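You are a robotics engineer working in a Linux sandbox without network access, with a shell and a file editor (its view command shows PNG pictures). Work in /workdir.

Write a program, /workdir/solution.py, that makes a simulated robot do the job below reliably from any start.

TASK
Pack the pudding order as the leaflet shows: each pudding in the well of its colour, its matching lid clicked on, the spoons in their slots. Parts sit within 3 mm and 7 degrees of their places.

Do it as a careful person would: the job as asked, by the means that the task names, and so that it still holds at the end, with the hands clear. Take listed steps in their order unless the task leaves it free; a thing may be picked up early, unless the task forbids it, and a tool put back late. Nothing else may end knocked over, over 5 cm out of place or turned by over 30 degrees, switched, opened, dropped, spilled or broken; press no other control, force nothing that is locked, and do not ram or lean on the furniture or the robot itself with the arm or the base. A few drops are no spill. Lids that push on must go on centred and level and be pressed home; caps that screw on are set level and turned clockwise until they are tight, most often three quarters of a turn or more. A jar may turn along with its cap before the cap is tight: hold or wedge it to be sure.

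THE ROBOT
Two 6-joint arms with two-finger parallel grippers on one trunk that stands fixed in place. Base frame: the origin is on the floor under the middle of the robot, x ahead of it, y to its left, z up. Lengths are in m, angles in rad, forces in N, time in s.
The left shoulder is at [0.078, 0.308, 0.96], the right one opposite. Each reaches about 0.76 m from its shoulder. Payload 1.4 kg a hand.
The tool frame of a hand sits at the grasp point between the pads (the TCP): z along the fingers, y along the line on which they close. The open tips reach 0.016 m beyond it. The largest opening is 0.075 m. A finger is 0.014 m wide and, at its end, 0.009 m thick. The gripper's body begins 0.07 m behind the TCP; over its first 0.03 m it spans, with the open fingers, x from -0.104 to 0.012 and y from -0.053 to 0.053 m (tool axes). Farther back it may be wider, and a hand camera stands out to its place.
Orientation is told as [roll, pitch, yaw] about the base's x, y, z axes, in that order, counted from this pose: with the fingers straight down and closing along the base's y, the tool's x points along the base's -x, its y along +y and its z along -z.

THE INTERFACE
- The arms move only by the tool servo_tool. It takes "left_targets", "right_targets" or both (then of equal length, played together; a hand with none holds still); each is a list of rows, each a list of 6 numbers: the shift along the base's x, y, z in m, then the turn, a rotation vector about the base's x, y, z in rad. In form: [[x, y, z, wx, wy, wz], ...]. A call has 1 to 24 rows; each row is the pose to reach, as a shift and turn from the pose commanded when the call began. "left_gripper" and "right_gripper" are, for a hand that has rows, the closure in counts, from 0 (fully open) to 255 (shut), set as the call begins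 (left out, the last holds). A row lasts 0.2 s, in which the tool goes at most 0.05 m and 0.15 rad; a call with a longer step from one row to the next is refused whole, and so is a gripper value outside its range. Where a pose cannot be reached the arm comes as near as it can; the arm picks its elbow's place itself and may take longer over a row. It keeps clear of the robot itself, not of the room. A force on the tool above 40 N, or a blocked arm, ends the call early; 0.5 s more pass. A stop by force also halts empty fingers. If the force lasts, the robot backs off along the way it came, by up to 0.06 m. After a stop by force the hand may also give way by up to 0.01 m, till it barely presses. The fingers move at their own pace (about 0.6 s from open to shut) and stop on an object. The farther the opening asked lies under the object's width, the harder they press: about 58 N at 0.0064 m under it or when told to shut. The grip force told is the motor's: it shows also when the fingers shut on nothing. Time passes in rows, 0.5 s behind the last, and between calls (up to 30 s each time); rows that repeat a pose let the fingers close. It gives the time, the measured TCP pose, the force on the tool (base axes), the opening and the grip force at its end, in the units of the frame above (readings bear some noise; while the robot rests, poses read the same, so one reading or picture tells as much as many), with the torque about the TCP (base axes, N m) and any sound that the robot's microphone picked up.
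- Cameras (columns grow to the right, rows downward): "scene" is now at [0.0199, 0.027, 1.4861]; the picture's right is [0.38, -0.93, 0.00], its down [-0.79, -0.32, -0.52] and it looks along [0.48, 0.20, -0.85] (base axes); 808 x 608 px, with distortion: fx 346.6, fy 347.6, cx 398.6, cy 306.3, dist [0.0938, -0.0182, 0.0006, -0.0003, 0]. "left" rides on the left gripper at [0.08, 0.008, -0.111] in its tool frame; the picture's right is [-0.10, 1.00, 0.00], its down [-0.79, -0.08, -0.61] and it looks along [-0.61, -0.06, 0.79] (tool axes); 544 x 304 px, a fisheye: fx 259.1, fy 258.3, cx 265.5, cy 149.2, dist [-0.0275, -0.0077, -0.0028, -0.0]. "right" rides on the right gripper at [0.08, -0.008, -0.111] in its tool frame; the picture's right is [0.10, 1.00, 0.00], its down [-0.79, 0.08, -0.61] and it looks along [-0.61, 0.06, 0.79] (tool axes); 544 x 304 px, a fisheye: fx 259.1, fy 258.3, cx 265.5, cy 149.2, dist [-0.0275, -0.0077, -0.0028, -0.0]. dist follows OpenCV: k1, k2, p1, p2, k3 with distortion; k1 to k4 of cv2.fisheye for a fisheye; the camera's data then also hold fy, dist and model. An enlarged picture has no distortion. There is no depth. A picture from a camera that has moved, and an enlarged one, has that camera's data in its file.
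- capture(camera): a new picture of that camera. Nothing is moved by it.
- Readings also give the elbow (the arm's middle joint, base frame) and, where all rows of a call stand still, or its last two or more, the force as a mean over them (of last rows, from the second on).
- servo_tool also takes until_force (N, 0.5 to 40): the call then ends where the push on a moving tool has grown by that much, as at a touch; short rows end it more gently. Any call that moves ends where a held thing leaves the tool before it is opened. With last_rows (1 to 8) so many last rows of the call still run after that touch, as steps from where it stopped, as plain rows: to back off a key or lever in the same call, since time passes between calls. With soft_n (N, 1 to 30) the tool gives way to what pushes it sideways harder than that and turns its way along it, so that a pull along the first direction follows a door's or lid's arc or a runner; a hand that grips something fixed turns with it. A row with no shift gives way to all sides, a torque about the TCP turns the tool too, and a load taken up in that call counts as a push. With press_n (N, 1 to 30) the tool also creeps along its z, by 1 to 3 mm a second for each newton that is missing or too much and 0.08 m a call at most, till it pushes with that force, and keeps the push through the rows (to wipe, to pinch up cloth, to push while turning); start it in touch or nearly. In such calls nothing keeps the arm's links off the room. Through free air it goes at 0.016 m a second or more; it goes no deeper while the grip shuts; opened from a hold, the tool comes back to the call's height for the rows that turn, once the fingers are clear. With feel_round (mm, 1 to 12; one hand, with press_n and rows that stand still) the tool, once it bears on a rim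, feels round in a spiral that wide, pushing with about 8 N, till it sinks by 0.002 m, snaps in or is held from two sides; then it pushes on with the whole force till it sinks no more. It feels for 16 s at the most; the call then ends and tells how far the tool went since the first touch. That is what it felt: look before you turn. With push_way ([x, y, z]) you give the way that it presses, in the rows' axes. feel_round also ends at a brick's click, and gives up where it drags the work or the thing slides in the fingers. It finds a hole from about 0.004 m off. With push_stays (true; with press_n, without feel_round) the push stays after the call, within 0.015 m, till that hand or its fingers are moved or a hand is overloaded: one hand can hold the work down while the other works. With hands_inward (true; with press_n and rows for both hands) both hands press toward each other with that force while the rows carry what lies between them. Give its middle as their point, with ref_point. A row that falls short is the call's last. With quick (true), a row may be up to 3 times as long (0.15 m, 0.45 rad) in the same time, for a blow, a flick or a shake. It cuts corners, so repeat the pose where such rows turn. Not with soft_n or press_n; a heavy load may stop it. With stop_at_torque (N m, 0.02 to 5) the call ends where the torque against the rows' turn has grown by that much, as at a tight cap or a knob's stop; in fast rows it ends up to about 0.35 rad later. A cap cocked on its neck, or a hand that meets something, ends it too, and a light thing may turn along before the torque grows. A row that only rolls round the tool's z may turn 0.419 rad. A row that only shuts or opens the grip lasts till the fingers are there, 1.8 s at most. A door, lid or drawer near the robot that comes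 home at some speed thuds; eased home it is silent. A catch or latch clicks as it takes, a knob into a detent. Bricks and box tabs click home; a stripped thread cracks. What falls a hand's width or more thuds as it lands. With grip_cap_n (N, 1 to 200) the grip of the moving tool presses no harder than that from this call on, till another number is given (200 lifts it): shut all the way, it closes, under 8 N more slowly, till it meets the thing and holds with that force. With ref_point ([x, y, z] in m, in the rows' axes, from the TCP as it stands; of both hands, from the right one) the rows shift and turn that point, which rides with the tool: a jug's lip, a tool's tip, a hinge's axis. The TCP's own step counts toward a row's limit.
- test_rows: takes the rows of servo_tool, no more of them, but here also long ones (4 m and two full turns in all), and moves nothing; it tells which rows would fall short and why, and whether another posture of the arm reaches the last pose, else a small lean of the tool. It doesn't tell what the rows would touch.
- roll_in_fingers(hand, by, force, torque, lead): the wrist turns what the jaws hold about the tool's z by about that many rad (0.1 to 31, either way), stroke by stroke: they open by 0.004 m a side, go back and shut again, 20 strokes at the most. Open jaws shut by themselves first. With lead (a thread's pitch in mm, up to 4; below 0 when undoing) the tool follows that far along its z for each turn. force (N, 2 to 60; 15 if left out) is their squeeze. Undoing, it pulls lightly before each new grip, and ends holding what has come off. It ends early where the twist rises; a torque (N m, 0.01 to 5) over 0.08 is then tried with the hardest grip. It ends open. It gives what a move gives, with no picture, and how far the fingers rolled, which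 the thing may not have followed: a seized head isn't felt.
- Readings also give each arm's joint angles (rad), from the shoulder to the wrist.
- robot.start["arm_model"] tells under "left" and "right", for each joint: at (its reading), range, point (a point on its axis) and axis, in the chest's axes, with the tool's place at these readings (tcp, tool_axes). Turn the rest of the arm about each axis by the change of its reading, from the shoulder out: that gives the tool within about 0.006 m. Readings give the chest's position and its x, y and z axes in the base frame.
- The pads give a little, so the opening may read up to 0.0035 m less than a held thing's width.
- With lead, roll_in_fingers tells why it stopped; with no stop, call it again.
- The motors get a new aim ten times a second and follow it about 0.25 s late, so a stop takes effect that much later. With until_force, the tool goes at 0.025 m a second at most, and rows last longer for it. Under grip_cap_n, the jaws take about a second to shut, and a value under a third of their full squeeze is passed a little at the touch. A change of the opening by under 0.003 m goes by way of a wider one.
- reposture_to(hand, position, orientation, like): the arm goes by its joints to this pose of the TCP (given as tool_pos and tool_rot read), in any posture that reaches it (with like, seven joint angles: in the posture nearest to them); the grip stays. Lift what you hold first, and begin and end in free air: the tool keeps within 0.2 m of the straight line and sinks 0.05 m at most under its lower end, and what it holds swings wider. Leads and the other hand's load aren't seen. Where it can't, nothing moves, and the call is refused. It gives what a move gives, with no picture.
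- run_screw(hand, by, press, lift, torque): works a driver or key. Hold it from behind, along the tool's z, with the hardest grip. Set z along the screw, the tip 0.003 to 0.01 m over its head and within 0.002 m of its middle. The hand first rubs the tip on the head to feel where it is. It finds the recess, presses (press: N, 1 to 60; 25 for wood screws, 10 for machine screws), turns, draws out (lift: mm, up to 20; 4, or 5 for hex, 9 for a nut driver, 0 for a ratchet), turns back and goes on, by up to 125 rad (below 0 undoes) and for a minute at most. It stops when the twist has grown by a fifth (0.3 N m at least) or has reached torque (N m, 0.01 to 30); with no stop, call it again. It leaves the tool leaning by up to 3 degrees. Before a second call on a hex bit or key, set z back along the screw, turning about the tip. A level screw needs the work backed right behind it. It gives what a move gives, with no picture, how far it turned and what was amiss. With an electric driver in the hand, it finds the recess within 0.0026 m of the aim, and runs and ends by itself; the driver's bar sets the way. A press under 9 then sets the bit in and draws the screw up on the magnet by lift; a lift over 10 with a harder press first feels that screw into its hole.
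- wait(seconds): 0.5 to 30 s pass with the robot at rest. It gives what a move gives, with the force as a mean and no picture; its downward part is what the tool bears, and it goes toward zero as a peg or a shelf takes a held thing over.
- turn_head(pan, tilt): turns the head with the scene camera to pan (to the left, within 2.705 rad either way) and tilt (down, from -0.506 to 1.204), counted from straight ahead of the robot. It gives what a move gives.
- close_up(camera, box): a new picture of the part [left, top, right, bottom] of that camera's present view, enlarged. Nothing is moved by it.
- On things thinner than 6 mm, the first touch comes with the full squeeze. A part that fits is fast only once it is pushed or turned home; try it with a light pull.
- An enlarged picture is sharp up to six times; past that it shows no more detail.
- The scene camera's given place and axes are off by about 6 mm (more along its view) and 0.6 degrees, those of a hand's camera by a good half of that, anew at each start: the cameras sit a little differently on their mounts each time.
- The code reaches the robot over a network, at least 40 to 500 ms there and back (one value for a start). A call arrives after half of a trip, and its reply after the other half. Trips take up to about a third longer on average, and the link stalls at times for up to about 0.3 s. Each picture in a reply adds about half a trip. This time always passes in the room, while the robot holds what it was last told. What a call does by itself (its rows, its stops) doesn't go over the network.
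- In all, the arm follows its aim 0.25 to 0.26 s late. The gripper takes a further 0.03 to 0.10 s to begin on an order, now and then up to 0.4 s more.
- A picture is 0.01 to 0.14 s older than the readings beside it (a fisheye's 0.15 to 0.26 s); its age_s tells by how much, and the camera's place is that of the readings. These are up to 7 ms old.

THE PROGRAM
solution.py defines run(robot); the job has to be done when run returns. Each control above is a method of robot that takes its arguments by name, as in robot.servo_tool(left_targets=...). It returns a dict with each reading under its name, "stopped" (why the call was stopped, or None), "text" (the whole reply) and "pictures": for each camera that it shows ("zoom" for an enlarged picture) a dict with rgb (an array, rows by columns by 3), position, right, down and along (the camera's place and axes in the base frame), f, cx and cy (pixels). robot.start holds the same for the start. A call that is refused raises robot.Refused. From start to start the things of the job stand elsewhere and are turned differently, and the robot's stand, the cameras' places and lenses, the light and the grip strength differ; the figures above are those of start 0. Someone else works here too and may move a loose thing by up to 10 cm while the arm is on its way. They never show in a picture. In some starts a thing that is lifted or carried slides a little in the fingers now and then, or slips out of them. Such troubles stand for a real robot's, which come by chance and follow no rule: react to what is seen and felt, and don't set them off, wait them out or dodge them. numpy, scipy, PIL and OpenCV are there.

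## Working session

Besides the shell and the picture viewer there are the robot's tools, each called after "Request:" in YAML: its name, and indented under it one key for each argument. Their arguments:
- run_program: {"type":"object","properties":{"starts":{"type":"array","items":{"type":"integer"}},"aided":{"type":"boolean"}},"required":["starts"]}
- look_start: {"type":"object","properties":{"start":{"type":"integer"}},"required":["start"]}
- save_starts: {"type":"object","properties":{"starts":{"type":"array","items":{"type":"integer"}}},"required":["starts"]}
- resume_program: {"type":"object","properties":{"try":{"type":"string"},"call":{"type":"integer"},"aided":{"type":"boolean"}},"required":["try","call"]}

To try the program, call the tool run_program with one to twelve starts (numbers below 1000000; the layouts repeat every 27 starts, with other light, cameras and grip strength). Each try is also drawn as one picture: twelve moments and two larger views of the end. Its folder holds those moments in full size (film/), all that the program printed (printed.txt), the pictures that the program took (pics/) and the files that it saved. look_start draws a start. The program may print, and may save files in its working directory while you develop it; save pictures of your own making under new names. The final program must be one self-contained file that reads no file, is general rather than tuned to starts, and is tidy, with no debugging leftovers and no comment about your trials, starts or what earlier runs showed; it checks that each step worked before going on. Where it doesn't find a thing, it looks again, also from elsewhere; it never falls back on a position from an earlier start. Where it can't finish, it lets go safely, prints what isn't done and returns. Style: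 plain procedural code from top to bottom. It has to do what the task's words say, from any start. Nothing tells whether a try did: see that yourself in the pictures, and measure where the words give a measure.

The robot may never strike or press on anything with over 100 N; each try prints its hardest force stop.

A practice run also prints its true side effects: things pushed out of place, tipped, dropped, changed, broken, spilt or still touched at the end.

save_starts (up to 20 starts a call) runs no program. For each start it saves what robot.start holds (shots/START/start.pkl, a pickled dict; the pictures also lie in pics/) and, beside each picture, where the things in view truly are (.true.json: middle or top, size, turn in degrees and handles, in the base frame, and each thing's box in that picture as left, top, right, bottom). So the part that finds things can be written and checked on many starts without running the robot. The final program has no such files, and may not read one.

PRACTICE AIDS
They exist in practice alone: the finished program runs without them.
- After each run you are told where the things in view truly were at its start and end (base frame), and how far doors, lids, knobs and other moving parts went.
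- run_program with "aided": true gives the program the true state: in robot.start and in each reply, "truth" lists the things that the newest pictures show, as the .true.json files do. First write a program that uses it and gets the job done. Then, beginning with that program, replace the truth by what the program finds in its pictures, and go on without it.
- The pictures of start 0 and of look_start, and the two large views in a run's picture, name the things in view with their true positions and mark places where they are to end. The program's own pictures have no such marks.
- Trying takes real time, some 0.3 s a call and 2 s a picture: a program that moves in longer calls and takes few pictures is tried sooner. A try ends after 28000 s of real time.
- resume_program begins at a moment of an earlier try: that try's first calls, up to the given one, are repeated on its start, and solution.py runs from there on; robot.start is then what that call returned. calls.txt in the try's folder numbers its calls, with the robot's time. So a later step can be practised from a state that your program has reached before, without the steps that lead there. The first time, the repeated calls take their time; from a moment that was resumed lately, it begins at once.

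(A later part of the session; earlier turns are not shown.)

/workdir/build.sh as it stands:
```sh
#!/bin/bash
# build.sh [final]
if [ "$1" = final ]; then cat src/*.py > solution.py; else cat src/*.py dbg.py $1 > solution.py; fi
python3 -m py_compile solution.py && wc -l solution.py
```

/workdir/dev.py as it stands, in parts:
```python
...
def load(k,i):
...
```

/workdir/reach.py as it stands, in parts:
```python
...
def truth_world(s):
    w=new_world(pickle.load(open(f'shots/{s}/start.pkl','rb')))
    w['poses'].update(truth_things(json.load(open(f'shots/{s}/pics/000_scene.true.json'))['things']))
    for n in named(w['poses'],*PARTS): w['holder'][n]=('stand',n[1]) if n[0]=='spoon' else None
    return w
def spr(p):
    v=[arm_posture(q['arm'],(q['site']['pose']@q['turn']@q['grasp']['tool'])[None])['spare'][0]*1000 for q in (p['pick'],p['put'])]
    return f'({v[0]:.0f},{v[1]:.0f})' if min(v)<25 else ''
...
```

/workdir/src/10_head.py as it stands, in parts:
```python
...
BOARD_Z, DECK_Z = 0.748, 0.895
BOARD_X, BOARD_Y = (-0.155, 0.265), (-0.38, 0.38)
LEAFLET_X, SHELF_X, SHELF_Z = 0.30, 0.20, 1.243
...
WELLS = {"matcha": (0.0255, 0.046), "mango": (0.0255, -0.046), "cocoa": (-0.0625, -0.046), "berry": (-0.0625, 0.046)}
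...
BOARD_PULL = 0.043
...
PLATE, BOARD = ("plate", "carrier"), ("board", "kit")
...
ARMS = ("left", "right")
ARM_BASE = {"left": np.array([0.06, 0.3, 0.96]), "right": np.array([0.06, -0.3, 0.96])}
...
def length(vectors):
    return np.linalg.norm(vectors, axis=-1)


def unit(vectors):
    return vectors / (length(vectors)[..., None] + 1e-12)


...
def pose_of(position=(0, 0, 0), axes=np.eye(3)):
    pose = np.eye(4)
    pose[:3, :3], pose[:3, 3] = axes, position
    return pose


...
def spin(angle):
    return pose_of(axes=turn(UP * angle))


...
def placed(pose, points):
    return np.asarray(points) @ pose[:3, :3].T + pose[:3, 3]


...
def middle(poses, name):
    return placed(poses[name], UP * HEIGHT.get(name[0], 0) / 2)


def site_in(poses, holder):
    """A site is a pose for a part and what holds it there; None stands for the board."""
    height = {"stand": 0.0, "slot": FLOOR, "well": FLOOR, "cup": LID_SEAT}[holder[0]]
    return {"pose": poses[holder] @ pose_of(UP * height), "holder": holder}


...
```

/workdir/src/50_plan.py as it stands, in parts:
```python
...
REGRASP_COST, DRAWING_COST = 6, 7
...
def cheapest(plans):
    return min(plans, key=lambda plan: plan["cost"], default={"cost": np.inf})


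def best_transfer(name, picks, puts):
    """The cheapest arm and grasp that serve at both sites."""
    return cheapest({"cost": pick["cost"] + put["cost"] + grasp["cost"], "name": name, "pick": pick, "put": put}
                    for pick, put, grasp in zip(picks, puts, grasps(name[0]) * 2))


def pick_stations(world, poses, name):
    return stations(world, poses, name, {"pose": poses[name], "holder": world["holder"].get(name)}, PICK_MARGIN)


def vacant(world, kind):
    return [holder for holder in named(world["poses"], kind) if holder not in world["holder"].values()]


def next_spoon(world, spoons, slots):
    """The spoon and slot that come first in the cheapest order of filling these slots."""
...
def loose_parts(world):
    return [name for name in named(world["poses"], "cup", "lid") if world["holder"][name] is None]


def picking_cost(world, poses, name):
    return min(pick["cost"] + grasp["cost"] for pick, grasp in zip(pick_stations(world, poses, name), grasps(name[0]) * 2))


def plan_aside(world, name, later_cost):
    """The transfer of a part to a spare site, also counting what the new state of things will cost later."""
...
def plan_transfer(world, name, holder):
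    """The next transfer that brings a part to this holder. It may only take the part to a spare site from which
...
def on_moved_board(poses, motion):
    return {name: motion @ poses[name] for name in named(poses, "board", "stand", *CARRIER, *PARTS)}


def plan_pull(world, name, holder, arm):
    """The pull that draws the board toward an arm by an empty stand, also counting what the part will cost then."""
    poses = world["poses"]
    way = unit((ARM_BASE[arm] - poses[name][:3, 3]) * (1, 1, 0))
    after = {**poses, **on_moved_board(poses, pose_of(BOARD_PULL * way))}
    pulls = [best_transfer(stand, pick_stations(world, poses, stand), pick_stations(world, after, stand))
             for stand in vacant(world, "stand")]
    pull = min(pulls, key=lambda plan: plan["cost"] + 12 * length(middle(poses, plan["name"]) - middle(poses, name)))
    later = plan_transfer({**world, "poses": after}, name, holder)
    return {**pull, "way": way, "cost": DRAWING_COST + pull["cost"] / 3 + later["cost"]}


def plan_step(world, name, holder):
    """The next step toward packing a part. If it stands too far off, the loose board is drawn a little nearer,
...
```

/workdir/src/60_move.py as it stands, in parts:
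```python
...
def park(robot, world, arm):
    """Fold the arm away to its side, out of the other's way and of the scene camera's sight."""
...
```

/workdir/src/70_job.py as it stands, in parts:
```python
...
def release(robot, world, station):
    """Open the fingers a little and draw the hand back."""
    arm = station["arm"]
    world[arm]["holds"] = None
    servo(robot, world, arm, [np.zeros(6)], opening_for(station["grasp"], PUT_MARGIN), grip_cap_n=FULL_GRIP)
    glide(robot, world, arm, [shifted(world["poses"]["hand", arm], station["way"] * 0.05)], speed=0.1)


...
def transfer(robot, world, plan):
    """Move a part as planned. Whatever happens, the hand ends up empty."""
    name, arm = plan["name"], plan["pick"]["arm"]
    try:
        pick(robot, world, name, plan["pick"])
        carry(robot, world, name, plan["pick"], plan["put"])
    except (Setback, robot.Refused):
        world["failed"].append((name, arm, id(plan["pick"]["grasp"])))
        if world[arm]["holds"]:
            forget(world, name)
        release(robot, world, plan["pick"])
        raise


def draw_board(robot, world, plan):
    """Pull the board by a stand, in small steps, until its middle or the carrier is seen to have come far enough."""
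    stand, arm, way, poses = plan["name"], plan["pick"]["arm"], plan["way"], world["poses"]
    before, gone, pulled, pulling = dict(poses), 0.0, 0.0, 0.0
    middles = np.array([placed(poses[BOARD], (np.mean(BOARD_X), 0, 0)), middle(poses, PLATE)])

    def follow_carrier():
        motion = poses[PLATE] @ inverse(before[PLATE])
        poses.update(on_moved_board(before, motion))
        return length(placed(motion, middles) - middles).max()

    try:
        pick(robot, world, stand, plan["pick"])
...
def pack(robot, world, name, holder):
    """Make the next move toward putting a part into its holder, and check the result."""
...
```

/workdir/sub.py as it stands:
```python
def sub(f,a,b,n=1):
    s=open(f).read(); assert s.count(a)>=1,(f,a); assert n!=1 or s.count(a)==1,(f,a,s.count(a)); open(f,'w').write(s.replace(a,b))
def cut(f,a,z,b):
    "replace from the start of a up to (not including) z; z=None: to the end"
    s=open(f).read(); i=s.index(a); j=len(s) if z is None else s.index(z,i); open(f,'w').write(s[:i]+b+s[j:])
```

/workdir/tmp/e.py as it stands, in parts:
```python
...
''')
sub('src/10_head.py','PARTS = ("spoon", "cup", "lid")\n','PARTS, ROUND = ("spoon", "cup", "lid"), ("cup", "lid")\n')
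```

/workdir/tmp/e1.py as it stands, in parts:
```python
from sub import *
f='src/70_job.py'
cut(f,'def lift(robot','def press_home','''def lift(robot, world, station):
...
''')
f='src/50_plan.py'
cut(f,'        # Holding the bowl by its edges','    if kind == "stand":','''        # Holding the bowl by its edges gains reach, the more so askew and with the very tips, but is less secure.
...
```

```bash
cd /workdir && grep -n "PICK\|SURVEY\|RAISE" runs/035_start255/say.txt | cut -c1-260 | head -30; python3 - <<'E'
import json
print([t['name'] for t in json.load(open('shots/12/pics/000_scene.true.json'))['things']])
E
```

```text
17:[8 10] SURVEY fit2 fits 100 carrier 0.94 [-0.5, 0.5]  unconfirmed [] new {'spoon:0': ([480.0, -160.3], 'stand:2'), 'spoon:1': ([437.8, -202.7], 'stand:3'), 'spoon:2': ([777.2, 137.5], 'stand:0'), 'spoon:3': ([734.7, 95.0], 'stand:1'), 'cup:matcha': ([545.0,
23:[16 60] SURVEY fit102 fits 1 carrier 0.94 [-0.1, 0.0] s/cumat=0.90 s/cuman=0.82 s/cucoc=0.89 s/cuber=0.98 s/limat=0.95 s/liman=0.91 s/licoc=0.94 s/liber=0.91 s/sp0=0.98 s/sp1=0.96 s/sp2=1.00 s/sp3=1.00 unconfirmed [] new {}
31:[26 108] SURVEY fit105 fits 1 carrier 0.94 [-0.1, -0.0] s/cumat=0.91 s/cuman=0.82 s/cucoc=0.89 s/cuber=0.98 s/limat=0.92 s/liman=0.89 s/licoc=0.95 s/liber=0.90 s/sp0=0.98 s/sp1=0.96 s/sp2=1.00 s/sp3=1.00 unconfirmed [] new {}
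32:[26 108] PICK spoon:0 r 30 0.003 spin 44.7 cost 0.1 stand:2 [480.2, -160.3, 748.2] real 487
61:[60 195] SURVEY fit112 fits 1 carrier 0.94 [-0.3, 0.1] s/cumat=0.90 s/cuman=0.81 s/cucoc=0.88 s/cuber=0.98 s/limat=0.92 s/liman=0.89 s/licoc=0.95 s/liber=0.90 s/sp0=0.93 s/sp1=0.99 s/sp2=0.99 s/sp3=1.00 unconfirmed [] new {}
62:[60 195] PICK spoon:1 r 30 0.003 spin 44.4 cost 0.1 stand:3 [437.8, -202.5, 748.4] real 662
99:[104 281] SURVEY fit123 fits 1 carrier 0.94 [0.4, 0.7] s/cumat=0.90 s/cuman=0.78 s/cucoc=0.87 s/cuber=0.97 s/limat=0.94 s/liman=0.93 s/licoc=0.94 s/liber=0.91 s/sp0=0.92 s/sp1=0.94 s/sp2=1.00 s/sp3=1.00 unconfirmed [] new {}
100:[104 281] PICK spoon:3 l 70 0.022 spin -39.6 cost 0.1 stand:1 [734.3, 95.8, 748.0] real 893
134:[143 364] SURVEY fit128 fits 1 carrier 0.94 [0.2, -0.1] s/cumat=0.90 s/cuman=0.80 s/cucoc=0.88 s/cuber=0.97 s/limat=0.93 s/liman=0.92 s/licoc=0.93 s/liber=0.91 s/sp0=0.95 s/sp1=0.92 s/sp2=1.00 s/sp3=0.99 unconfirmed [] new {}
135:[143 364] PICK stand:2 r 0 0.0216 spin 135.1 cost 1.3 None [479.7, -160.1, 748.1] real 1066
172:[179 440] SURVEY fit140 fits 2 carrier 0.93 [0.1, -0.1] s/cumat=0.88 s/cuman=0.76 s/cucoc=0.87 s/cuber=1.00 s/limat=0.01 s/liman=0.88 s/licoc=0.95 s/liber=0.91 s/sp0=0.95 s/sp1=0.95 s/sp2=1.00 s/sp3=0.99 unconfirmed [] new {'lid:matcha': ([397.3, -262.5], 
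173:[179 440] PICK spoon:2 l 70 0.022 spin -40.4 cost 2.7 stand:0 [757.6, 134.6, 747.6] real 1249
196:[202 494] RAISE the left arm was stopped: stopped in row 1 (left hand): the held thing left the tool; the commanded pose is now the measured one
206:[212 511] SURVEY fit150 fits 21 carrier 0.93 [0.0, -0.0] s/cumat=0.87 s/cuman=0.77 s/cucoc=0.86 s/cuber=0.98 s/liman=0.88 s/licoc=0.93 s/liber=0.93 s/sp0=0.97 s/sp1=0.89 s/sp3=0.96 s/limat=0.95 unconfirmed ['spoon:2'] new {}
239:[261 597] RAISE it is not found
242:[263 597] SURVEY fit227 fits 21 carrier 0.93 [-0.1, 0.0] s/cumat=0.86 s/cuman=0.78 s/cucoc=0.88 s/cuber=0.99 s/liman=0.87 s/licoc=0.95 s/liber=0.92 s/sp0=0.96 s/sp1=0.90 s/sp3=0.98 s/limat=0.94 unconfirmed ['spoon:2'] new {}
275:[312 680] RAISE it is not found
278:[314 680] SURVEY fit302 fits 21 carrier 0.93 [-0.2, 0.3] s/cumat=0.87 s/cuman=0.77 s/cucoc=0.85 s/cuber=0.99 s/liman=0.88 s/licoc=0.95 s/liber=0.93 s/sp0=0.95 s/sp1=0.92 s/sp3=0.99 s/limat=0.95 unconfirmed ['spoon:2'] new {}
279:[314 680] PICK cup:matcha l 22 0.053 spin -0.9 cost 0.0 None [532.3, 292.9, 748.1] real 1640
303:[336 727] SURVEY fit326 fits 21 carrier 0.93 [0.6, -0.4] s/cumat=0.86 s/cuman=0.76 s/cucoc=0.87 s/cuber=1.00 s/liman=0.87 s/licoc=0.93 s/liber=0.93 s/sp0=0.94 s/sp1=0.89 s/sp3=0.99 s/limat=0.94 unconfirmed ['spoon:2'] new {}
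304:[336 727] PICK cup:mango r 50 0.053 spin 70.3 cost 0.3 None [621.8, -34.2, 747.5] real 1721
331:[364 788] SURVEY fit351 fits 21 carrier 0.93 [0.3, 0.2] s/cumat=0.90 s/cuman=0.96 s/cucoc=0.84 s/cuber=1.00 s/liman=0.88 s/licoc=0.94 s/liber=0.92 s/sp0=0.92 s/sp1=0.85 s/sp3=0.97 s/limat=0.93 unconfirmed ['spoon:2'] new {}
332:[364 788] PICK cup:cocoa r 22 0.053 spin 37.9 cost 0.0 None [541.6, -96.5, 747.9] real 1834
357:[387 840] SURVEY fit376 fits 21 carrier 0.94 [0.1, -0.0] s/cumat=0.88 s/cuman=0.96 s/cucoc=0.92 s/cuber=1.00 s/liman=0.88 s/licoc=0.93 s/liber=0.93 s/sp0=0.93 s/sp1=0.82 s/sp3=0.97 s/limat=0.95 unconfirmed ['spoon:2'] new {}
358:[387 840] PICK cup:berry l 58 0.053 spin -0.8 cost 0.1 None [743.4, 291.4, 748.3] real 1917
382:[412 896] SURVEY fit402 fits 21 carrier 0.95 [0.2, -0.2] s/cumat=0.90 s/cuman=0.96 s/cucoc=0.91 s/cuber=0.91 s/liman=0.89 s/licoc=0.92 s/liber=0.92 s/sp0=0.92 s/sp1=0.83 s/sp3=1.00 s/limat=0.96 unconfirmed ['spoon:2'] new {}
383:[412 896] PICK lid:matcha r 32 0.06 spin 21.4 cost 0.0 None [396.6, -261.9, 747.9] real 2015
408:[435 944] SURVEY fit426 fits 21 carrier 0.95 [0.0, 0.2] s/cumat=0.91 s/cuman=0.97 s/cucoc=0.93 s/cuber=0.92 s/liman=0.88 s/licoc=0.93 s/liber=0.92 s/sp0=0.91 s/sp1=0.86 s/sp3=0.98 s/limat=0.91 unconfirmed ['spoon:2'] new {}
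409:[435 944] PICK lid:mango l 18 0.06 spin -59.9 cost 0.0 None [317.4, -144.0, 747.1] real 2093
435:[459 995] SURVEY fit450 fits 21 carrier 0.94 [-0.2, -0.2] s/cumat=0.92 s/cuman=1.00 s/cucoc=0.93 s/cuber=0.91 s/liman=0.83 s/licoc=0.93 s/liber=0.92 s/sp0=0.90 s/sp1=0.90 s/sp3=0.99 s/limat=0.92 unconfirmed ['spoon:2'] new {}
['matcha pudding', 'mango pudding', 'berry pudding', 'cocoa pudding', 'birch spoon', 'birch spoon', 'birch spoon', 'birch spoon', 'green pudding lid', 'yellow pudding lid', 'pink pudding lid', 'brown pudding lid', 'pulp carrier', 'pudding board']
```

```bash
cd /workdir && export OMP_NUM_THREADS=1 OPENBLAS_NUM_THREADS=1 && PYTHONPATH=. python3 - <<'E'
from sub import *
sub('src/70_job.py','''        release(robot, world, plan["pick"])
    park(robot, world, arm)''','''        release(robot, world, plan["pick"])
        follow_carrier()
    park(robot, world, arm)''')
E
cat > reach2.py <<'E'
from reach import *
def d(p):
    if p['cost']==np.inf: return 'NONE'
    g=p['pick']['grasp']; R=g['tool']; t=round(np.degrees(np.arccos(-R[2,2]))); e=''
    if g['width']==0.022:
        sk=np.degrees(np.arcsin(R[0,1])); e='E%d/%d'%(round(sk),round(1000*np.hypot(R[0,3],R[1,3])/np.sin(np.radians(t))))
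    return f"{p['pick']['arm'][0]}{t}{e}{'s%d'%round(-R[0,3]*1000) if p['name'][0]=='cup' and R[0,3] else ''}:{p['cost']:.0f}{spr(p)}"
def pull(w,p):
    P=w['poses']; c=placed(P[BOARD],(0.055,0,0)); r=(middle(P,p['name'])-c)*(1,1,0); k2=0.21**2
    v=p['way']; om=np.cross(r,v)[2]/k2
    for s in np.arange(0,0.06,0.001):
        M=pose_of(c+s*v)@spin(om*s)@pose_of(-c)
        if max(s,length(placed(M,P[PLATE][:3,3])-P[PLATE][:3,3]))>0.041 or length(placed(M,c+r)-c-r)>0.086: break
    P.update(on_moved_board(P,M)); w['board drawn']=True
    return f'<PULL {p["name"][1]} {p["pick"]["arm"][0]} way{np.degrees(np.arctan2(v[1],v[0])):.0f} {s*1000:.0f}mm {np.degrees(om*s):.1f}deg>'
def do(w,n,h,out):
    for k in range(5):
        p=plan_step(w,n,h); m=p['name']
        if m[0]=='stand': out.append(f"({d(plan_transfer(w,n,h))}){pull(w,p)}"); continue
        out.append(('' if m==n else f'[{m[0]}{m[1]}]')+d(p))
        s=p['put']['site'] if p['cost']<np.inf else site_in(w['poses'],h)
        w['poses'][m],w['holder'][m]=s['pose'],s['holder']
        if s['holder']==h: break
        out[-1]+='>>'
if __name__=='__main__':
  for s in eval(sys.argv[1]):
    w=truth_world(s); out=[]; t=time.time(); sp=[('spoon',i) for i in range(4)]; sl=[('slot',i) for i in range(4)]
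    while sp:
        a,b=next_spoon(w,sp,sl); out.append(f'{a[1]}>{b[1]}'); do(w,a,b,out); sp.remove(a); sl.remove(b)
    t1=time.time()-t
    for k,h in(('cup','well'),('lid','cup')):
        out.append('|')
        for f in WELLS:
            if (k,f) in w['poses'] and (h,f) in w['poses']: do(w,(k,f),(h,f),out)
    print(s,' '.join(out),round(t1),round(time.time()-t),flush=True)
E
ls shots | sort -n | tr '\n' ' '; (timeout 550 python3 reach2.py "[12,3,18,19,5]" > tmp/r1.txt & timeout 550 python3 reach2.py "[14,1,6,7,9,20]" > tmp/r2.txt; wait); cat tmp/r1.txt tmp/r2.txt
```

```text
0 1 2 3 4 5 6 7 8 9 10 11 12 13 14 15 16 17 18 19 20 21 22 23 24 25 26 27 28 29 30 31 32 33 34 35 36 37 38 39 12 1>1 l70E-9/2:18(24,134) 2>2 r40:1 3>3 r30:0 0>0 (NONE)<PULL 2 r way167 42mm -10.5deg> NONE | l22:0 r42:1 r22:0 l65s7:3 | l32:1(20,90) l10:0 l18:2 l10:0 72 81
3 1>0 r58:2(22,149) 0>1 r71:7(4,223) 3>3 r10:0 2>2 r20:0 | l22:0 [cupcocoa]l32:4(23,141)>> l69s7:5(13,161) l12:0 l22:0 | l25:0 r10:0 r10:0 r18:0 57 80
18 1>0 r58:2(22,149) 0>1 r77:9(14,233) 3>3 r10:0 2>2 r20:0 | l22:0 r42:1 l65s7:2 | r25:1 l18:0 r18:0 69 77
19 1>0 r58:2(22,149) 0>1 r71:7(4,223) 3>3 r10:0 2>2 r20:0 | l32:0(24,86) r58:2 r12:0 l22:0 | l18:0(108,25) r10:0 r10:0 r18:0 74 86
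5 1>1 l40:2 0>0 l10:2(24,44) 2>2 r40:2 3>3 r30:2(25,40) | l22:0 l32:0 l12:0 l12:0 | r18:0 r25:1(21,113) r10:0 r10:0 54 60
14 1>0 r50:2(20,144) 0>1 r71:3 3>3 r10:0 2>2 r20:1 | l32:0 r58:2 l32:0 [lidcocoa]r25:5>> (l69s22:10(5,276))<PULL 2 r way162 42mm -10.6deg> l72s22:17(6,307) | r25:3 l18:1(21,27) r10:0 r10:0 58 106
1 1>2 r50:1 0>3 r65:3 3>1 r10:0 2>0 r20:0 | l22:0 l32:1(17,94) r42:1(16,276) l12:0 | r10:0 l18:0 r10:0 r10:0 47 56
6 1>0 r50:2(20,144) 0>1 r71:3 3>3 r10:0 2>2 r20:1 | l32:0 l32:0 l12:0 l50:2(19,200) | r18:0 r10:0 r25:5 r10:0 60 70
7 1>2 r40:1 0>3 r58:2 2>1 r10:0 3>0 r10:0 | r60s7:3(22,277) l50:2(21,108) l12:0 l22:0 | r18:0 r0:0 r10:0 r25:1(18,148) 68 78
9 0>2 r50:1 1>3 r40:1 2>1 r10:0 3>0 r10:0 | l22:0 l32:0 r42:1(16,324) l12:0 | r10:0 r10:0 r18:0 r10:0 57 63
20 1>2 r50:1 0>3 r65:3 3>1 r10:0 2>0 r20:0 | l22:0 l65s22:10(4,230) l12:0 r42:1(19,166) | r10:0 r10:0 r18:0 r0:1(22,36) 44 67
```

```bash
cd /workdir && export OMP_NUM_THREADS=1 OPENBLAS_NUM_THREADS=1 && PYTHONPATH=. python3 - <<'E'
from sub import *
f='src/50_plan.py'
cut(f,'def plan_pull',None,'''def drawn(poses, stand, way):
    """Where things will be once the board has been pulled by a stand. It turns a little as it comes."""
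    centre = placed(poses[BOARD], BOARD_MIDDLE)
    angle = BOARD_PULL * np.cross(middle(poses, stand) - centre, way)[2] / 0.1
    return {**poses, **on_moved_board(poses, pose_of(centre + BOARD_PULL * way) @ spin(angle) @ pose_of(-centre))}


def plan_pull(world, name, holder):
    """The pull by an empty stand toward a shoulder after which a part is easiest to pack."""
    poses, plans = world["poses"], []
    for stand, arm in itertools.product(vacant(world, "stand"), ARMS):
        way = unit((ARM_BASE[arm] - poses[name][:3, 3]) * (1, 1, 0))
        after = drawn(poses, stand, way)
        pull = best_transfer(stand, pick_stations(world, poses, stand), pick_stations(world, after, stand))
        if pull["cost"] < DRAWING_COST:
            later = plan_transfer({**world, "poses": after}, name, holder)
            plans.append({**pull, "way": way, "cost": DRAWING_COST + pull["cost"] / 3 + later["cost"]})
    return cheapest(plans)


def plan_step(world, name, holder):
    """The next step toward packing a part. If it stands too far off, the loose board is drawn a little nearer,
    once; a part that would then be hard to get at is set aside first."""
    poses, direct = world["poses"], plan_transfer(world, name, holder)
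    if direct["cost"] < DRAWING_COST or world["board drawn"]:
        return direct
    pull = plan_pull(world, name, holder)
    if pull["cost"] >= direct["cost"]:
        return direct
    for other in loose_parts(world):
        def later_cost(scene):
            return picking_cost(world, drawn(scene, pull["name"], pull["way"]), other)

        if later_cost(poses) > picking_cost(world, poses, other) + 2:
            aside = plan_aside(world, other, later_cost)
            if aside["cost"] < later_cost(poses) + 2:
                return aside
    return pull


''')
sub('src/10_head.py','BOARD_X, BOARD_Y = (-0.155, 0.265), (-0.38, 0.38)','BOARD_X, BOARD_Y, BOARD_MIDDLE = (-0.155, 0.265), (-0.38, 0.38), (0.055, 0.0, 0.0)')
sub('src/70_job.py','placed(poses[BOARD], (np.mean(BOARD_X), 0, 0))','placed(poses[BOARD], BOARD_MIDDLE)')
sub('reach2.py','k2=0.21**2','k2=0.305**2')
E
(timeout 550 python3 reach2.py "[12,3,18]" > tmp/r1.txt & timeout 550 python3 reach2.py "[14,20,19]" > tmp/r2.txt; wait); cat tmp/r1.txt tmp/r2.txt
```

```text
12 1>1 l70E-9/2:18(24,134) 2>2 r40:1 3>3 r30:0 0>0 (NONE)<PULL 2 r way167 42mm -5.0deg> l70E-9/2:23(12,153) | l22:0 r50:2 r22:0 l58:2 | l40:2 l10:0 r18:2 l10:0 91 100
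3 1>0 r58:2(22,149) 0>1 r71:7(4,223) 3>3 r10:0 2>2 r20:0 | l22:0 [cupcocoa]l32:4(23,141)>> l69s7:5(13,161) l12:0 l22:0 | l25:0 r10:0 r10:0 r18:0 50 72
18 1>0 r58:2(22,149) 0>1 r77:9(14,233) 3>3 r10:0 2>2 r20:0 | l22:0 r42:1 l65s7:2 | r25:1 l18:0 r18:0 52 58
14 1>0 r50:2(20,144) 0>1 r71:3 3>3 r10:0 2>2 r20:1 | l32:0 r58:2 l32:0 l69s22:10(5,276) | r18:0 r25:3(25,165) r25:5 r10:0 61 89
20 1>2 r50:1 0>3 r65:3 3>1 r10:0 2>0 r20:0 | l22:0 l65s22:10(4,230) l12:0 r42:1(19,166) | r10:0 r10:0 r18:0 r0:1(22,36) 56 80
19 1>0 r58:2(22,149) 0>1 r71:7(4,223) 3>3 r10:0 2>2 r20:0 | l32:0(24,86) r58:2 r12:0 l22:0 | l18:0(108,25) r10:0 r10:0 r18:0 51 60
```

```bash
cd /workdir && ./build.sh
```

```text
1773 solution.py
```

Request:
run_program:
  starts: [255,246,309,336,284,288]

```text
start 255: the program ran to its end; ended at 1157 s after 524 calls; force stops 0; side effects: none; picture: runs/041_start255/film.png
truly, at the start (base frame, m): matcha pudding middle [0.553, 0.28, 0.778], turned 136.0 degrees; mango pudding middle [0.658, -0.041, 0.778], turned 36.0 degrees; berry pudding middle [0.764, 0.29, 0.778], turned -155.0 degrees; cocoa pudding middle [0.581, -0.107, 0.778], turned -2.0 degrees; birch spoon middle [0.785, 0.134, 0.795], turned -135.0 degrees; birch spoon middle [0.742, 0.092, 0.795], turned -135.0 degrees; birch spoon middle [0.488, -0.163, 0.795], turned -135.0 degrees; birch spoon middle [0.445, -0.205, 0.795], turned -135.0 degrees; green pudding lid middle [0.504, -0.216, 0.755], turned -45.0 degrees; yellow pudding lid middle [0.357, -0.163, 0.755], turned -40.0 degrees; pink pudding lid middle [0.424, -0.05, 0.755], turned -31.0 degrees; brown pudding lid middle [0.272, -0.088, 0.755], turned -135.0 degrees; pulp carrier middle [0.523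, 0.057, 0.764], turned -135.0 degrees; pudding board middle [0.562, 0.018, 0.758], turned -135.0 degrees
truly, at the end (base frame, m): matcha pudding middle [0.542, 0.078, 0.782], turned 113.0 degrees; mango pudding middle [0.47, 0.018, 0.782], turned -30.0 degrees; berry pudding middle [0.485, 0.145, 0.782], turned -148.0 degrees; cocoa pudding middle [0.414, 0.087, 0.782], turned 49.0 degrees; birch spoon middle [0.591, 0.039, 0.799], turned -138.0 degrees; birch spoon middle [0.562, 0.012, 0.799], turned -140.0 degrees; birch spoon middle [0.529, -0.01, 0.799], turned -140.0 degrees; birch spoon middle [0.5, -0.037, 0.799], turned -140.0 degrees; green pudding lid middle [0.542, 0.078, 0.812], turned -15.0 degrees; yellow pudding lid middle [0.47, 0.018, 0.812], turned -18.0 degrees; pink pudding lid middle [0.485, 0.145, 0.812], turned 66.0 degrees; brown pudding lid middle [0.414, 0.087, 0.812], turned -107.0 degrees
spoon 2 - it is not seen to sit right
cup matcha - the left arm was stopped: stopped in row 7 (left hand): the held thing left the tool; the commanded pose is now the measured one
cup matcha - the left arm was stopped: stopped in row 8 (left hand): the held thing left the tool; the commanded pose is now the measured one
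The order is packed.

start 246: the program ran to its end; ended at 1102 s after 460 calls; force stops 0; side effects: none; picture: runs/041_start246/film.png
truly, at the start (base frame, m): matcha pudding middle [0.534, 0.173, 0.778], turned -135.0 degrees; mango pudding middle [0.776, 0.122, 0.778], turned -46.0 degrees; berry pudding middle [0.587, 0.287, 0.778], turned -77.0 degrees; cocoa pudding middle [0.639, 0.147, 0.778], turned 117.0 degrees; birch spoon middle [0.714, 0.064, 0.795], turned -135.0 degrees; birch spoon middle [0.672, 0.021, 0.795], turned -135.0 degrees; birch spoon middle [0.417, -0.233, 0.795], turned -135.0 degrees; birch spoon middle [0.375, -0.276, 0.795], turned -135.0 degrees; green pudding lid middle [0.332, -0.172, 0.755], turned -73.0 degrees; yellow pudding lid middle [0.533, -0.21, 0.755], turned 67.0 degrees; pink pudding lid middle [0.371, -0.365, 0.755], turned -147.0 degrees; brown pudding lid middle [0.297, -0.318, 0.755], turned -33.0 degrees; pulp carrier middle [0.453, -0.014, 0.764], turned -135.0 degrees; pudding board middle [0.491, -0.053, 0.758], turned -135.0 degrees
truly, at the end (base frame, m): matcha pudding middle [0.473, -0.022, 0.782], turned -172.0 degrees; mango pudding middle [0.406, -0.085, 0.782], turned -49.0 degrees; berry pudding middle [0.414, 0.041, 0.782], turned -111.0 degrees; cocoa pudding middle [0.345, -0.02, 0.782], turned 104.0 degrees; birch spoon middle [0.496, -0.087, 0.799], turned -137.0 degrees; birch spoon middle [0.526, -0.06, 0.799], turned -137.0 degrees; birch spoon middle [0.466, -0.112, 0.799], turned -137.0 degrees; birch spoon middle [0.437, -0.141, 0.799], turned -137.0 degrees; green pudding lid middle [0.473, -0.022, 0.812], turned -49.0 degrees; yellow pudding lid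 middle [0.406, -0.085, 0.812], turned 28.0 degrees; pink pudding lid middle [0.414, 0.041, 0.812], turned -59.0 degrees; brown pudding lid middle [0.345, -0.02, 0.812], turned 92.0 degrees
The order is packed.

start 309: the program ran to its end; ended at 922 s after 468 calls; force stops 0; side effects: none; picture: runs/041_start309/film.png
truly, at the start (base frame, m): matcha pudding middle [0.553, 0.28, 0.778], turned 136.0 degrees; mango pudding middle [0.658, -0.041, 0.778], turned 36.0 degrees; berry pudding middle [0.764, 0.29, 0.778], turned -155.0 degrees; cocoa pudding middle [0.581, -0.107, 0.778], turned -2.0 degrees; birch spoon middle [0.742, 0.092, 0.795], turned -135.0 degrees; birch spoon middle [0.488, -0.163, 0.795], turned -135.0 degrees; birch spoon middle [0.445, -0.205, 0.795], turned -135.0 degrees; green pudding lid middle [0.504, -0.216, 0.755], turned -45.0 degrees; yellow pudding lid middle [0.357, -0.163, 0.755], turned -40.0 degrees; pink pudding lid middle [0.424, -0.05, 0.755], turned -31.0 degrees; brown pudding lid middle [0.272, -0.088, 0.755], turned -135.0 degrees; pulp carrier middle [0.523, 0.057, 0.764], turned -135.0 degrees; pudding board middle [0.562, 0.018, 0.758], turned -135.0 degrees
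truly, at the end (base frame, m): matcha pudding middle [0.541, 0.074, 0.782], turned 79.0 degrees; mango pudding middle [0.471, 0.014, 0.782], turned -30.0 degrees; berry pudding middle [0.483, 0.14, 0.782], turned 166.0 degrees; cocoa pudding middle [0.413, 0.079, 0.782], turned 49.0 degrees; birch spoon middle [0.593, 0.036, 0.799], turned -139.0 degrees; birch spoon middle [0.56, 0.012, 0.799], turned -139.0 degrees; birch spoon middle [0.53, -0.015, 0.799], turned -139.0 degrees; birch spoon middle [0.502, -0.042, 0.799], turned -138.0 degrees; green pudding lid middle [0.541, 0.074, 0.812], turned -20.0 degrees; yellow pudding lid middle [0.471, 0.014, 0.812], turned -17.0 degrees; pink pudding lid middle [0.483, 0.14, 0.812], turned 52.0 degrees; brown pudding lid middle [0.413, 0.079, 0.812], turned -115.0 degrees
The order is packed.

start 336: the program ran to its end; ended at 850 s after 414 calls; force stops 0; side effects: none; picture: runs/041_start336/film.png
truly, at the start (base frame, m): matcha pudding middle [0.553, 0.28, 0.778], turned 136.0 degrees; mango pudding middle [0.658, -0.041, 0.778], turned 36.0 degrees; berry pudding middle [0.764, 0.29, 0.778], turned -155.0 degrees; cocoa pudding middle [0.581, -0.107, 0.778], turned -2.0 degrees; birch spoon middle [0.742, 0.092, 0.795], turned -135.0 degrees; birch spoon middle [0.488, -0.163, 0.795], turned -135.0 degrees; birch spoon middle [0.445, -0.205, 0.795], turned -135.0 degrees; green pudding lid middle [0.504, -0.216, 0.755], turned -45.0 degrees; yellow pudding lid middle [0.357, -0.163, 0.755], turned -40.0 degrees; pink pudding lid middle [0.424, -0.05, 0.755], turned -31.0 degrees; brown pudding lid middle [0.272, -0.088, 0.755], turned -135.0 degrees; pulp carrier middle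 [0.523, 0.057, 0.764], turned -135.0 degrees; pudding board middle [0.562, 0.018, 0.758], turned -135.0 degrees
truly, at the end (base frame, m): matcha pudding middle [0.537, 0.075, 0.782], turned 94.0 degrees; mango pudding middle [0.468, 0.015, 0.782], turned -45.0 degrees; berry pudding middle [0.478, 0.142, 0.782], turned 168.0 degrees; cocoa pudding middle [0.409, 0.08, 0.782], turned 50.0 degrees; birch spoon middle [0.588, 0.038, 0.799], turned -139.0 degrees; birch spoon middle [0.558, 0.012, 0.799], turned -139.0 degrees; birch spoon middle [0.526, -0.013, 0.799], turned -139.0 degrees; birch spoon middle [0.498, -0.041, 0.799], turned -139.0 degrees; green pudding lid middle [0.537, 0.075, 0.812], turned -20.0 degrees; yellow pudding lid middle [0.468, 0.015, 0.812], turned -18.0 degrees; pink pudding lid middle [0.478, 0.142, 0.812], turned 66.0 degrees; brown pudding lid middle [0.409, 0.08, 0.812], turned 110.0 degrees
The order is packed.

start 284: the program ran to its end; ended at 801 s after 396 calls; force stops 0; side effects: none; picture: runs/041_start284/film.png
truly, at the start (base frame, m): matcha pudding middle [0.478, 0.123, 0.778], turned -78.0 degrees; mango pudding middle [0.71, -0.103, 0.778], turned -108.0 degrees; berry pudding middle [0.783, 0.062, 0.778], turned -107.0 degrees; cocoa pudding middle [0.617, 0.204, 0.778], turned 133.0 degrees; birch spoon middle [0.714, -0.007, 0.795], turned -135.0 degrees; birch spoon middle [0.672, -0.049, 0.795], turned -135.0 degrees; birch spoon middle [0.417, -0.304, 0.795], turned -135.0 degrees; birch spoon middle [0.375, -0.346, 0.795], turned -135.0 degrees; green pudding lid middle [0.286, -0.355, 0.755], turned 176.0 degrees; yellow pudding lid middle [0.53, 0.03, 0.755], turned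 -127.0 degrees; pink pudding lid middle [0.543, -0.279, 0.755], turned -39.0 degrees; brown pudding lid middle [0.202, -0.23, 0.755], turned -135.0 degrees; pulp carrier middle [0.453, -0.085, 0.764], turned -135.0 degrees; pudding board middle [0.491, -0.124, 0.758], turned -135.0 degrees
truly, at the end (base frame, m): matcha pudding middle [0.462, -0.065, 0.782], turned -96.0 degrees; mango pudding middle [0.397, -0.13, 0.782], turned -116.0 degrees; berry pudding middle [0.399, -0.002, 0.782], turned -130.0 degrees; cocoa pudding middle [0.334, -0.069, 0.782], turned 93.0 degrees; birch spoon middle [0.43, -0.185, 0.799], turned -135.0 degrees; birch spoon middle [0.457, -0.154, 0.799], turned -135.0 degrees; birch spoon middle [0.485, -0.126, 0.799], turned -135.0 degrees; birch spoon middle [0.513, -0.098, 0.799], turned -135.0 degrees; green pudding lid middle [0.462, -0.065, 0.812], turned -31.0 degrees; yellow pudding lid middle [0.397, -0.13, 0.812], turned 176.0 degrees; pink pudding lid middle [0.399, -0.002, 0.812], turned 31.0 degrees; brown pudding lid middle [0.161, -0.228, 0.755], turned -135.0 degrees
lid cocoa - it is out of reach
lid cocoa - it is out of reach
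lid cocoa - it is out of reach
lid cocoa - it is out of reach
lid cocoa - it is out of reach
Not packed: lid cocoa

start 288: the program ran to its end; ended at 866 s after 409 calls; force stops 0; side effects: none; picture: runs/041_start288/film.png
truly, at the start (base frame, m): matcha pudding middle [0.499, 0.161, 0.778], turned 96.0 degrees; mango pudding middle [0.653, -0.078, 0.778], turned 168.0 degrees; berry pudding middle [0.755, 0.191, 0.778], turned -41.0 degrees; cocoa pudding middle [0.622, 0.226, 0.778], turned -152.0 degrees; birch spoon middle [0.714, 0.064, 0.795], turned -135.0 degrees; birch spoon middle [0.672, 0.021, 0.795], turned -135.0 degrees; birch spoon middle [0.417, -0.233, 0.795], turned -135.0 degrees; birch spoon middle [0.375, -0.276, 0.795], turned -135.0 degrees; green pudding lid middle [0.358, -0.129, 0.755], turned -102.0 degrees; yellow pudding lid middle [0.265, -0.095, 0.755], turned -135.0 degrees; pink pudding lid middle [0.548, -0.179, 0.755], turned 107.0 degrees; brown pudding lid middle [0.294, -0.351, 0.755], turned 94.0 degrees; pulp carrier middle [0.453, -0.014, 0.764], turned -135.0 degrees; pudding board middle [0.491, -0.053, 0.758], turned -135.0 degrees
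truly, at the end (base frame, m): matcha pudding middle [0.505, 0.0, 0.782], turned 64.0 degrees; mango pudding middle [0.441, -0.064, 0.782], turned 135.0 degrees; berry pudding middle [0.443, 0.064, 0.782], turned -62.0 degrees; cocoa pudding middle [0.379, -0.002, 0.782], turned 173.0 degrees; birch spoon middle [0.472, -0.117, 0.799], turned -135.0 degrees; birch spoon middle [0.559, -0.033, 0.799], turned -134.0 degrees; birch spoon middle [0.531, -0.061, 0.799], turned -135.0 degrees; birch spoon middle [0.502, -0.089, 0.799], turned -135.0 degrees; green pudding lid middle [0.505, 0.0, 0.812], turned 170.0 degrees; yellow pudding lid middle [0.441, -0.064, 0.812], turned -116.0 degrees; pink pudding lid middle [0.443, 0.064, 0.812], turned 138.0 degrees; brown pudding lid middle [0.379, -0.002, 0.812], turned 178.0 degrees
lid matcha - the fingers did not close on it
The order is packed.
```

```bash
cd /workdir && grep -n "PICK\|PUT\|RAISE\|FORGET" runs/041_start284/say.txt | cut -c1-200; echo; for s in 255 309 336 246 288; do echo == $s; grep -n "PICK s\|RAISE\|FORGET\|SEAT spoon" runs/041_start$s/say.txt | cut -c1-170; done
```

```text
24:[16 58] PICK spoon:0 r 50 0.003 spin 44.3 cost 0.1 stand:1 [666.3, -58.0, 748.4] real 272
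35:[27 108] PUT spoon:0 r 50 0.003 spin 44.5 cost 0.1 slot:2
53:[49 138] PICK spoon:1 r 20 0.003 spin 44.4 cost 0.1 stand:2 [409.2, -310.8, 748.1] real 417
63:[59 173] PUT spoon:1 r 20 0.003 spin 44.6 cost 0.0 slot:1
87:[88 215] PICK spoon:2 r 20 0.003 spin 44.3 cost 0.2 stand:3 [366.4, -353.1, 748.4] real 574
96:[97 242] PUT spoon:2 r 20 0.003 spin 44.5 cost 0.1 slot:0
114:[119 279] PICK spoon:3 r 65 0.003 spin 44.4 cost 0.3 stand:0 [709.0, -15.0, 748.1] real 707
125:[130 305] PUT spoon:3 r 65 0.003 spin 44.6 cost 0.2 slot:3
150:[162 363] PICK cup:matcha l 32 0.053 spin -23.8 cost 0.0 None [473.0, 117.2, 748.0] real 866
158:[169 381] PUT cup:matcha l 32 0.053 spin -40.7 cost 0.0 well:matcha
173:[184 404] PICK cup:mango r 50 0.053 spin 16.3 cost 0.3 None [703.9, -111.0, 748.2] real 936
184:[195 427] PUT cup:mango r 50 0.053 spin 8.1 cost 0.0 well:mango
199:[212 452] PICK cup:cocoa l 32 0.053 spin -10.4 cost 0.0 None [612.9, 198.1, 748.0] real 1022
210:[222 472] PUT cup:cocoa l 32 0.053 spin -50.6 cost 0.0 well:cocoa
226:[238 497] PICK stand:1 r 45 0.015 spin 44.5 cost 1.4 None [665.5, -56.9, 748.0] real 1144
261:[285 591] PICK cup:berry l 69 0.053 spin -19.5 cost 1.4 None [735.5, 61.5, 747.6] real 1414
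278:[301 620] PUT cup:berry l 69 0.053 spin -42.8 cost 0.1 well:berry
293:[318 650] PICK lid:matcha r 0 0.06 spin -62.6 cost 0.1 None [237.0, -355.9, 747.5] real 1506
300:[324 664] PUT lid:matcha r 0 0.06 spin 90.4 cost 0.1 cup:matcha
317:[341 692] PICK lid:mango r 18 0.06 spin 38.1 cost 0.0 None [482.7, 31.4, 747.0] real 1569
326:[349 712] PUT lid:mango r 18 0.06 spin -18.1 cost 0.1 cup:mango
340:[363 733] RAISE it is out of reach
342:[365 733] RAISE it is out of reach
344:[367 733] RAISE it is out of reach
346:[369 733] RAISE it is out of reach
348:[371 733] RAISE it is out of reach
350:[373 733] PICK lid:berry r 10 0.06 spin 2.8 cost 0.0 None [492.7, -278.5, 747.1] real 1708
358:[380 778] PUT lid:berry r 10 0.06 spin 71.8 cost 0.0 cup:berry

== 255
21:[13 52]  SEAT spoon:2 stand:0 [0.0, -0.1, -0.0] 0.1 False
24:[16 61] PICK spoon:3 l 70 0.022 spin -36.6 cost 0.1 stand:1 [734.8, 95.1, 747.9] real 294
51:[47 140]  SEAT spoon:3 slot:1 [1.4, -0.8, -0.0] 1.1 True
59:[57 176]  SEAT spoon:0 stand:2 [-0.0, 0.1, 0.2] 0.5 False
63:[61 186] PICK spoon:0 r 30 0.003 spin 44.5 cost 0.1 stand:2 [480.3, -160.2, 748.3] real 487
99:[103 266]  SEAT spoon:0 slot:2 [0.8, -0.1, 0.2] 0.1 True
103:[107 276] PICK spoon:1 r 30 0.003 spin 44.5 cost 0.1 stand:3 [437.8, -202.4, 748.4] real 677
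127:[135 338]  SEAT spoon:1 slot:3 [-0.4, 1.1, 0.3] 1.4 True
149:[155 409]  SEAT spoon:2 stand:0 [-0.3, -0.0, 0.3] 0.2 False
153:[159 416] PICK stand:2 r 0 0.0216 spin 135.1 cost 1.3 None [480.0, -160.1, 748.1] real 976
190:[210 529]  SEAT spoon:2 stand:0 [-0.3, -0.0, 0.3] 0.3 False
192:[212 529] PICK spoon:2 l 70 0.022 spin -42.3 cost 0.8 stand:0 [745.3, 130.1, 747.6] real 1317
227:[250 597] RAISE it is not seen to sit right
228:[250 597]  SEAT spoon:2 slot:0 [2.0, -1.6, 0.1] 2.8 False
232:[254 606] PICK spoon:2 r 40 0.003 spin 39.2 cost 1.8 slot:0 [581.2, 46.1, 752.4] real 1421
272:[301 688]  SEAT spoon:2 slot:0 [0.3, -0.7, 0.3] 0.5 True
286:[313 722] RAISE the left arm was stopped: stopped in row 7 (left hand): the held thing left the tool; the commanded pose is now the measured one
289:[316 726] FORGET cup:matcha
305:[329 758] RAISE the left arm was stopped: stopped in row 8 (left hand): the held thing left the tool; the commanded pose is now the measured one
308:[332 761] FORGET cup:matcha
== 309
21:[13 51]  SEAT spoon:2 stand:0 [0.0, -0.1, 0.1] 0.1 False
24:[16 60] PICK spoon:3 l 70 0.022 spin -36.5 cost 0.1 stand:1 [734.8, 97.1, 747.9] real 292
50:[46 130]  SEAT spoon:3 slot:1 [0.5, -0.4, 0.1] 0.2 True
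58:[56 162]  SEAT spoon:0 stand:2 [0.1, 0.0, 0.1] 0.4 False
62:[60 171] PICK spoon:0 r 30 0.003 spin 44.3 cost 0.1 stand:2 [480.7, -158.7, 748.2] real 471
90:[93 233]  SEAT spoon:0 slot:2 [-1.2, 0.9, 0.1] 2.4 True
94:[97 241] PICK spoon:1 r 30 0.003 spin 44.5 cost 0.1 stand:3 [438.1, -200.9, 748.4] real 610
136:[147 316]  SEAT spoon:1 slot:3 [0.3, 0.6, 0.2] 0.4 True
158:[167 381]  SEAT spoon:2 stand:0 [-0.3, -0.1, 0.3] 0.1 False
162:[171 387] PICK stand:2 r 0 0.0216 spin 135.2 cost 1.0 None [481.0, -158.8, 748.0] real 944
189:[213 480]  SEAT spoon:2 stand:0 [-0.3, -0.1, 0.3] 0.2 False
191:[215 480] PICK spoon:2 l 70 0.022 spin -45.2 cost 2.6 stand:0 [743.9, 131.0, 748.1] real 1266
225:[252 542]  SEAT spoon:2 slot:0 [1.9, -1.1, 0.3] 2.6 True
== 336
21:[13 52]  SEAT spoon:0 stand:1 [-0.0, 0.0, 0.0] 0.1 False
24:[16 60] PICK spoon:0 l 70 0.022 spin -36.2 cost 0.1 stand:1 [744.2, 100.4, 747.9] real 275
51:[47 134]  SEAT spoon:0 slot:1 [0.2, -0.5, 0.2] 0.1 True
59:[57 166]  SEAT spoon:1 stand:2 [0.2, 0.1, 0.0] 0.5 False
63:[61 175] PICK spoon:1 r 30 0.003 spin 44.8 cost 0.1 stand:2 [491.1, -155.6, 747.9] real 468
93:[96 247]  SEAT spoon:1 slot:2 [0.3, -0.5, 0.5] 0.1 True
97:[100 255] PICK spoon:2 r 30 0.003 spin 45.0 cost 0.1 stand:3 [448.7, -198.2, 748.2] real 632
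123:[130 309]  SEAT spoon:2 slot:3 [-0.5, 1.0, 0.5] 1.2 True
127:[134 317] PICK stand:2 r 0 0.0216 spin 135.3 cost 1.0 None [490.8, -155.9, 747.9] real 785
154:[176 412]  SEAT spoon:3 stand:0 [-0.2, -0.0, 0.2] 0.1 False
156:[178 412] PICK spoon:3 l 70 0.022 spin -41.3 cost 1.1 stand:0 [752.7, 132.1, 747.8] real 1095
190:[215 469]  SEAT spoon:3 slot:0 [1.4, -1.5, 0.4] 2.1 True
== 246
21:[13 56]  SEAT spoon:0 stand:1 [0.1, 0.0, 0.2] 0.1 False
24:[16 66] PICK spoon:0 r 65 0.003 spin 44.4 cost 0.1 stand:1 [681.8, 23.2, 748.2] real 293
48:[44 143]  SEAT spoon:0 slot:0 [0.7, 0.1, 0.6] 0.3 True
52:[48 154] PICK spoon:2 r 10 0.003 spin 44.6 cost 0.1 stand:3 [383.2, -273.5, 748.2] real 437
75:[75 215]  SEAT spoon:2 slot:3 [0.4, -0.5, 0.9] 0.2 True
78:[78 223] PICK spoon:1 r 20 0.003 spin 44.5 cost 0.1 stand:2 [425.7, -231.0, 748.2] real 559
101:[105 279]  SEAT spoon:1 slot:2 [-1.1, 1.8, 0.6] 3.0 True
107:[113 327]  SEAT spoon:3 stand:0 [-0.2, -0.0, 0.4] 0.3 False
129:[133 401]  SEAT spoon:3 stand:0 [-0.0, -0.1, 0.3] 0.4 False
133:[137 411] PICK stand:3 r 0 0.015 spin 44.8 cost 0.1 None [383.1, -273.5, 748.1] real 978
162:[185 527]  SEAT spoon:3 stand:0 [-0.1, 0.0, 0.4] 0.4 False
164:[187 527] PICK spoon:3 r 71 0.003 spin 41.8 cost 0.0 stand:0 [693.0, 36.1, 747.8] real 1391
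210:[240 627]  SEAT spoon:3 stand:2 [0.0, 0.0, 0.0] 0.1 False
214:[244 634] PICK spoon:3 r 20 0.003 spin 42.4 cost 0.1 stand:2 [382.6, -248.9, 747.0] real 1547
238:[272 689]  SEAT spoon:3 slot:1 [-0.6, -0.2, 0.6] 0.2 True
== 288
21:[13 56]  SEAT spoon:0 stand:1 [0.1, 0.0, 0.3] 0.1 False
24:[16 64] PICK spoon:0 r 58 0.003 spin 44.4 cost 0.1 stand:1 [673.5, 26.2, 748.3] real 269
50:[46 140]  SEAT spoon:0 slot:0 [0.7, -0.1, 0.7] 0.1 True
54:[50 148] PICK spoon:3 r 71 0.003 spin 45.2 cost 5.9 stand:0 [715.4, 69.4, 748.2] real 413
104:[105 249]  SEAT spoon:3 slot:3 [-1.3, 1.2, 0.3] 3.0 True
108:[109 258] PICK spoon:2 r 10 0.003 spin 44.6 cost 0.1 stand:3 [375.0, -270.4, 748.1] real 611
137:[142 320]  SEAT spoon:2 slot:2 [1.3, -0.4, 0.9] 0.9 True
140:[145 328] PICK spoon:1 r 20 0.003 spin 44.8 cost 0.1 stand:2 [417.7, -227.9, 748.0] real 739
168:[177 385]  SEAT spoon:1 slot:1 [0.6, 0.0, 0.6] 0.1 True
290:[300 653] RAISE the fingers did not close on it
294:[305 661] FORGET lid:matcha
```

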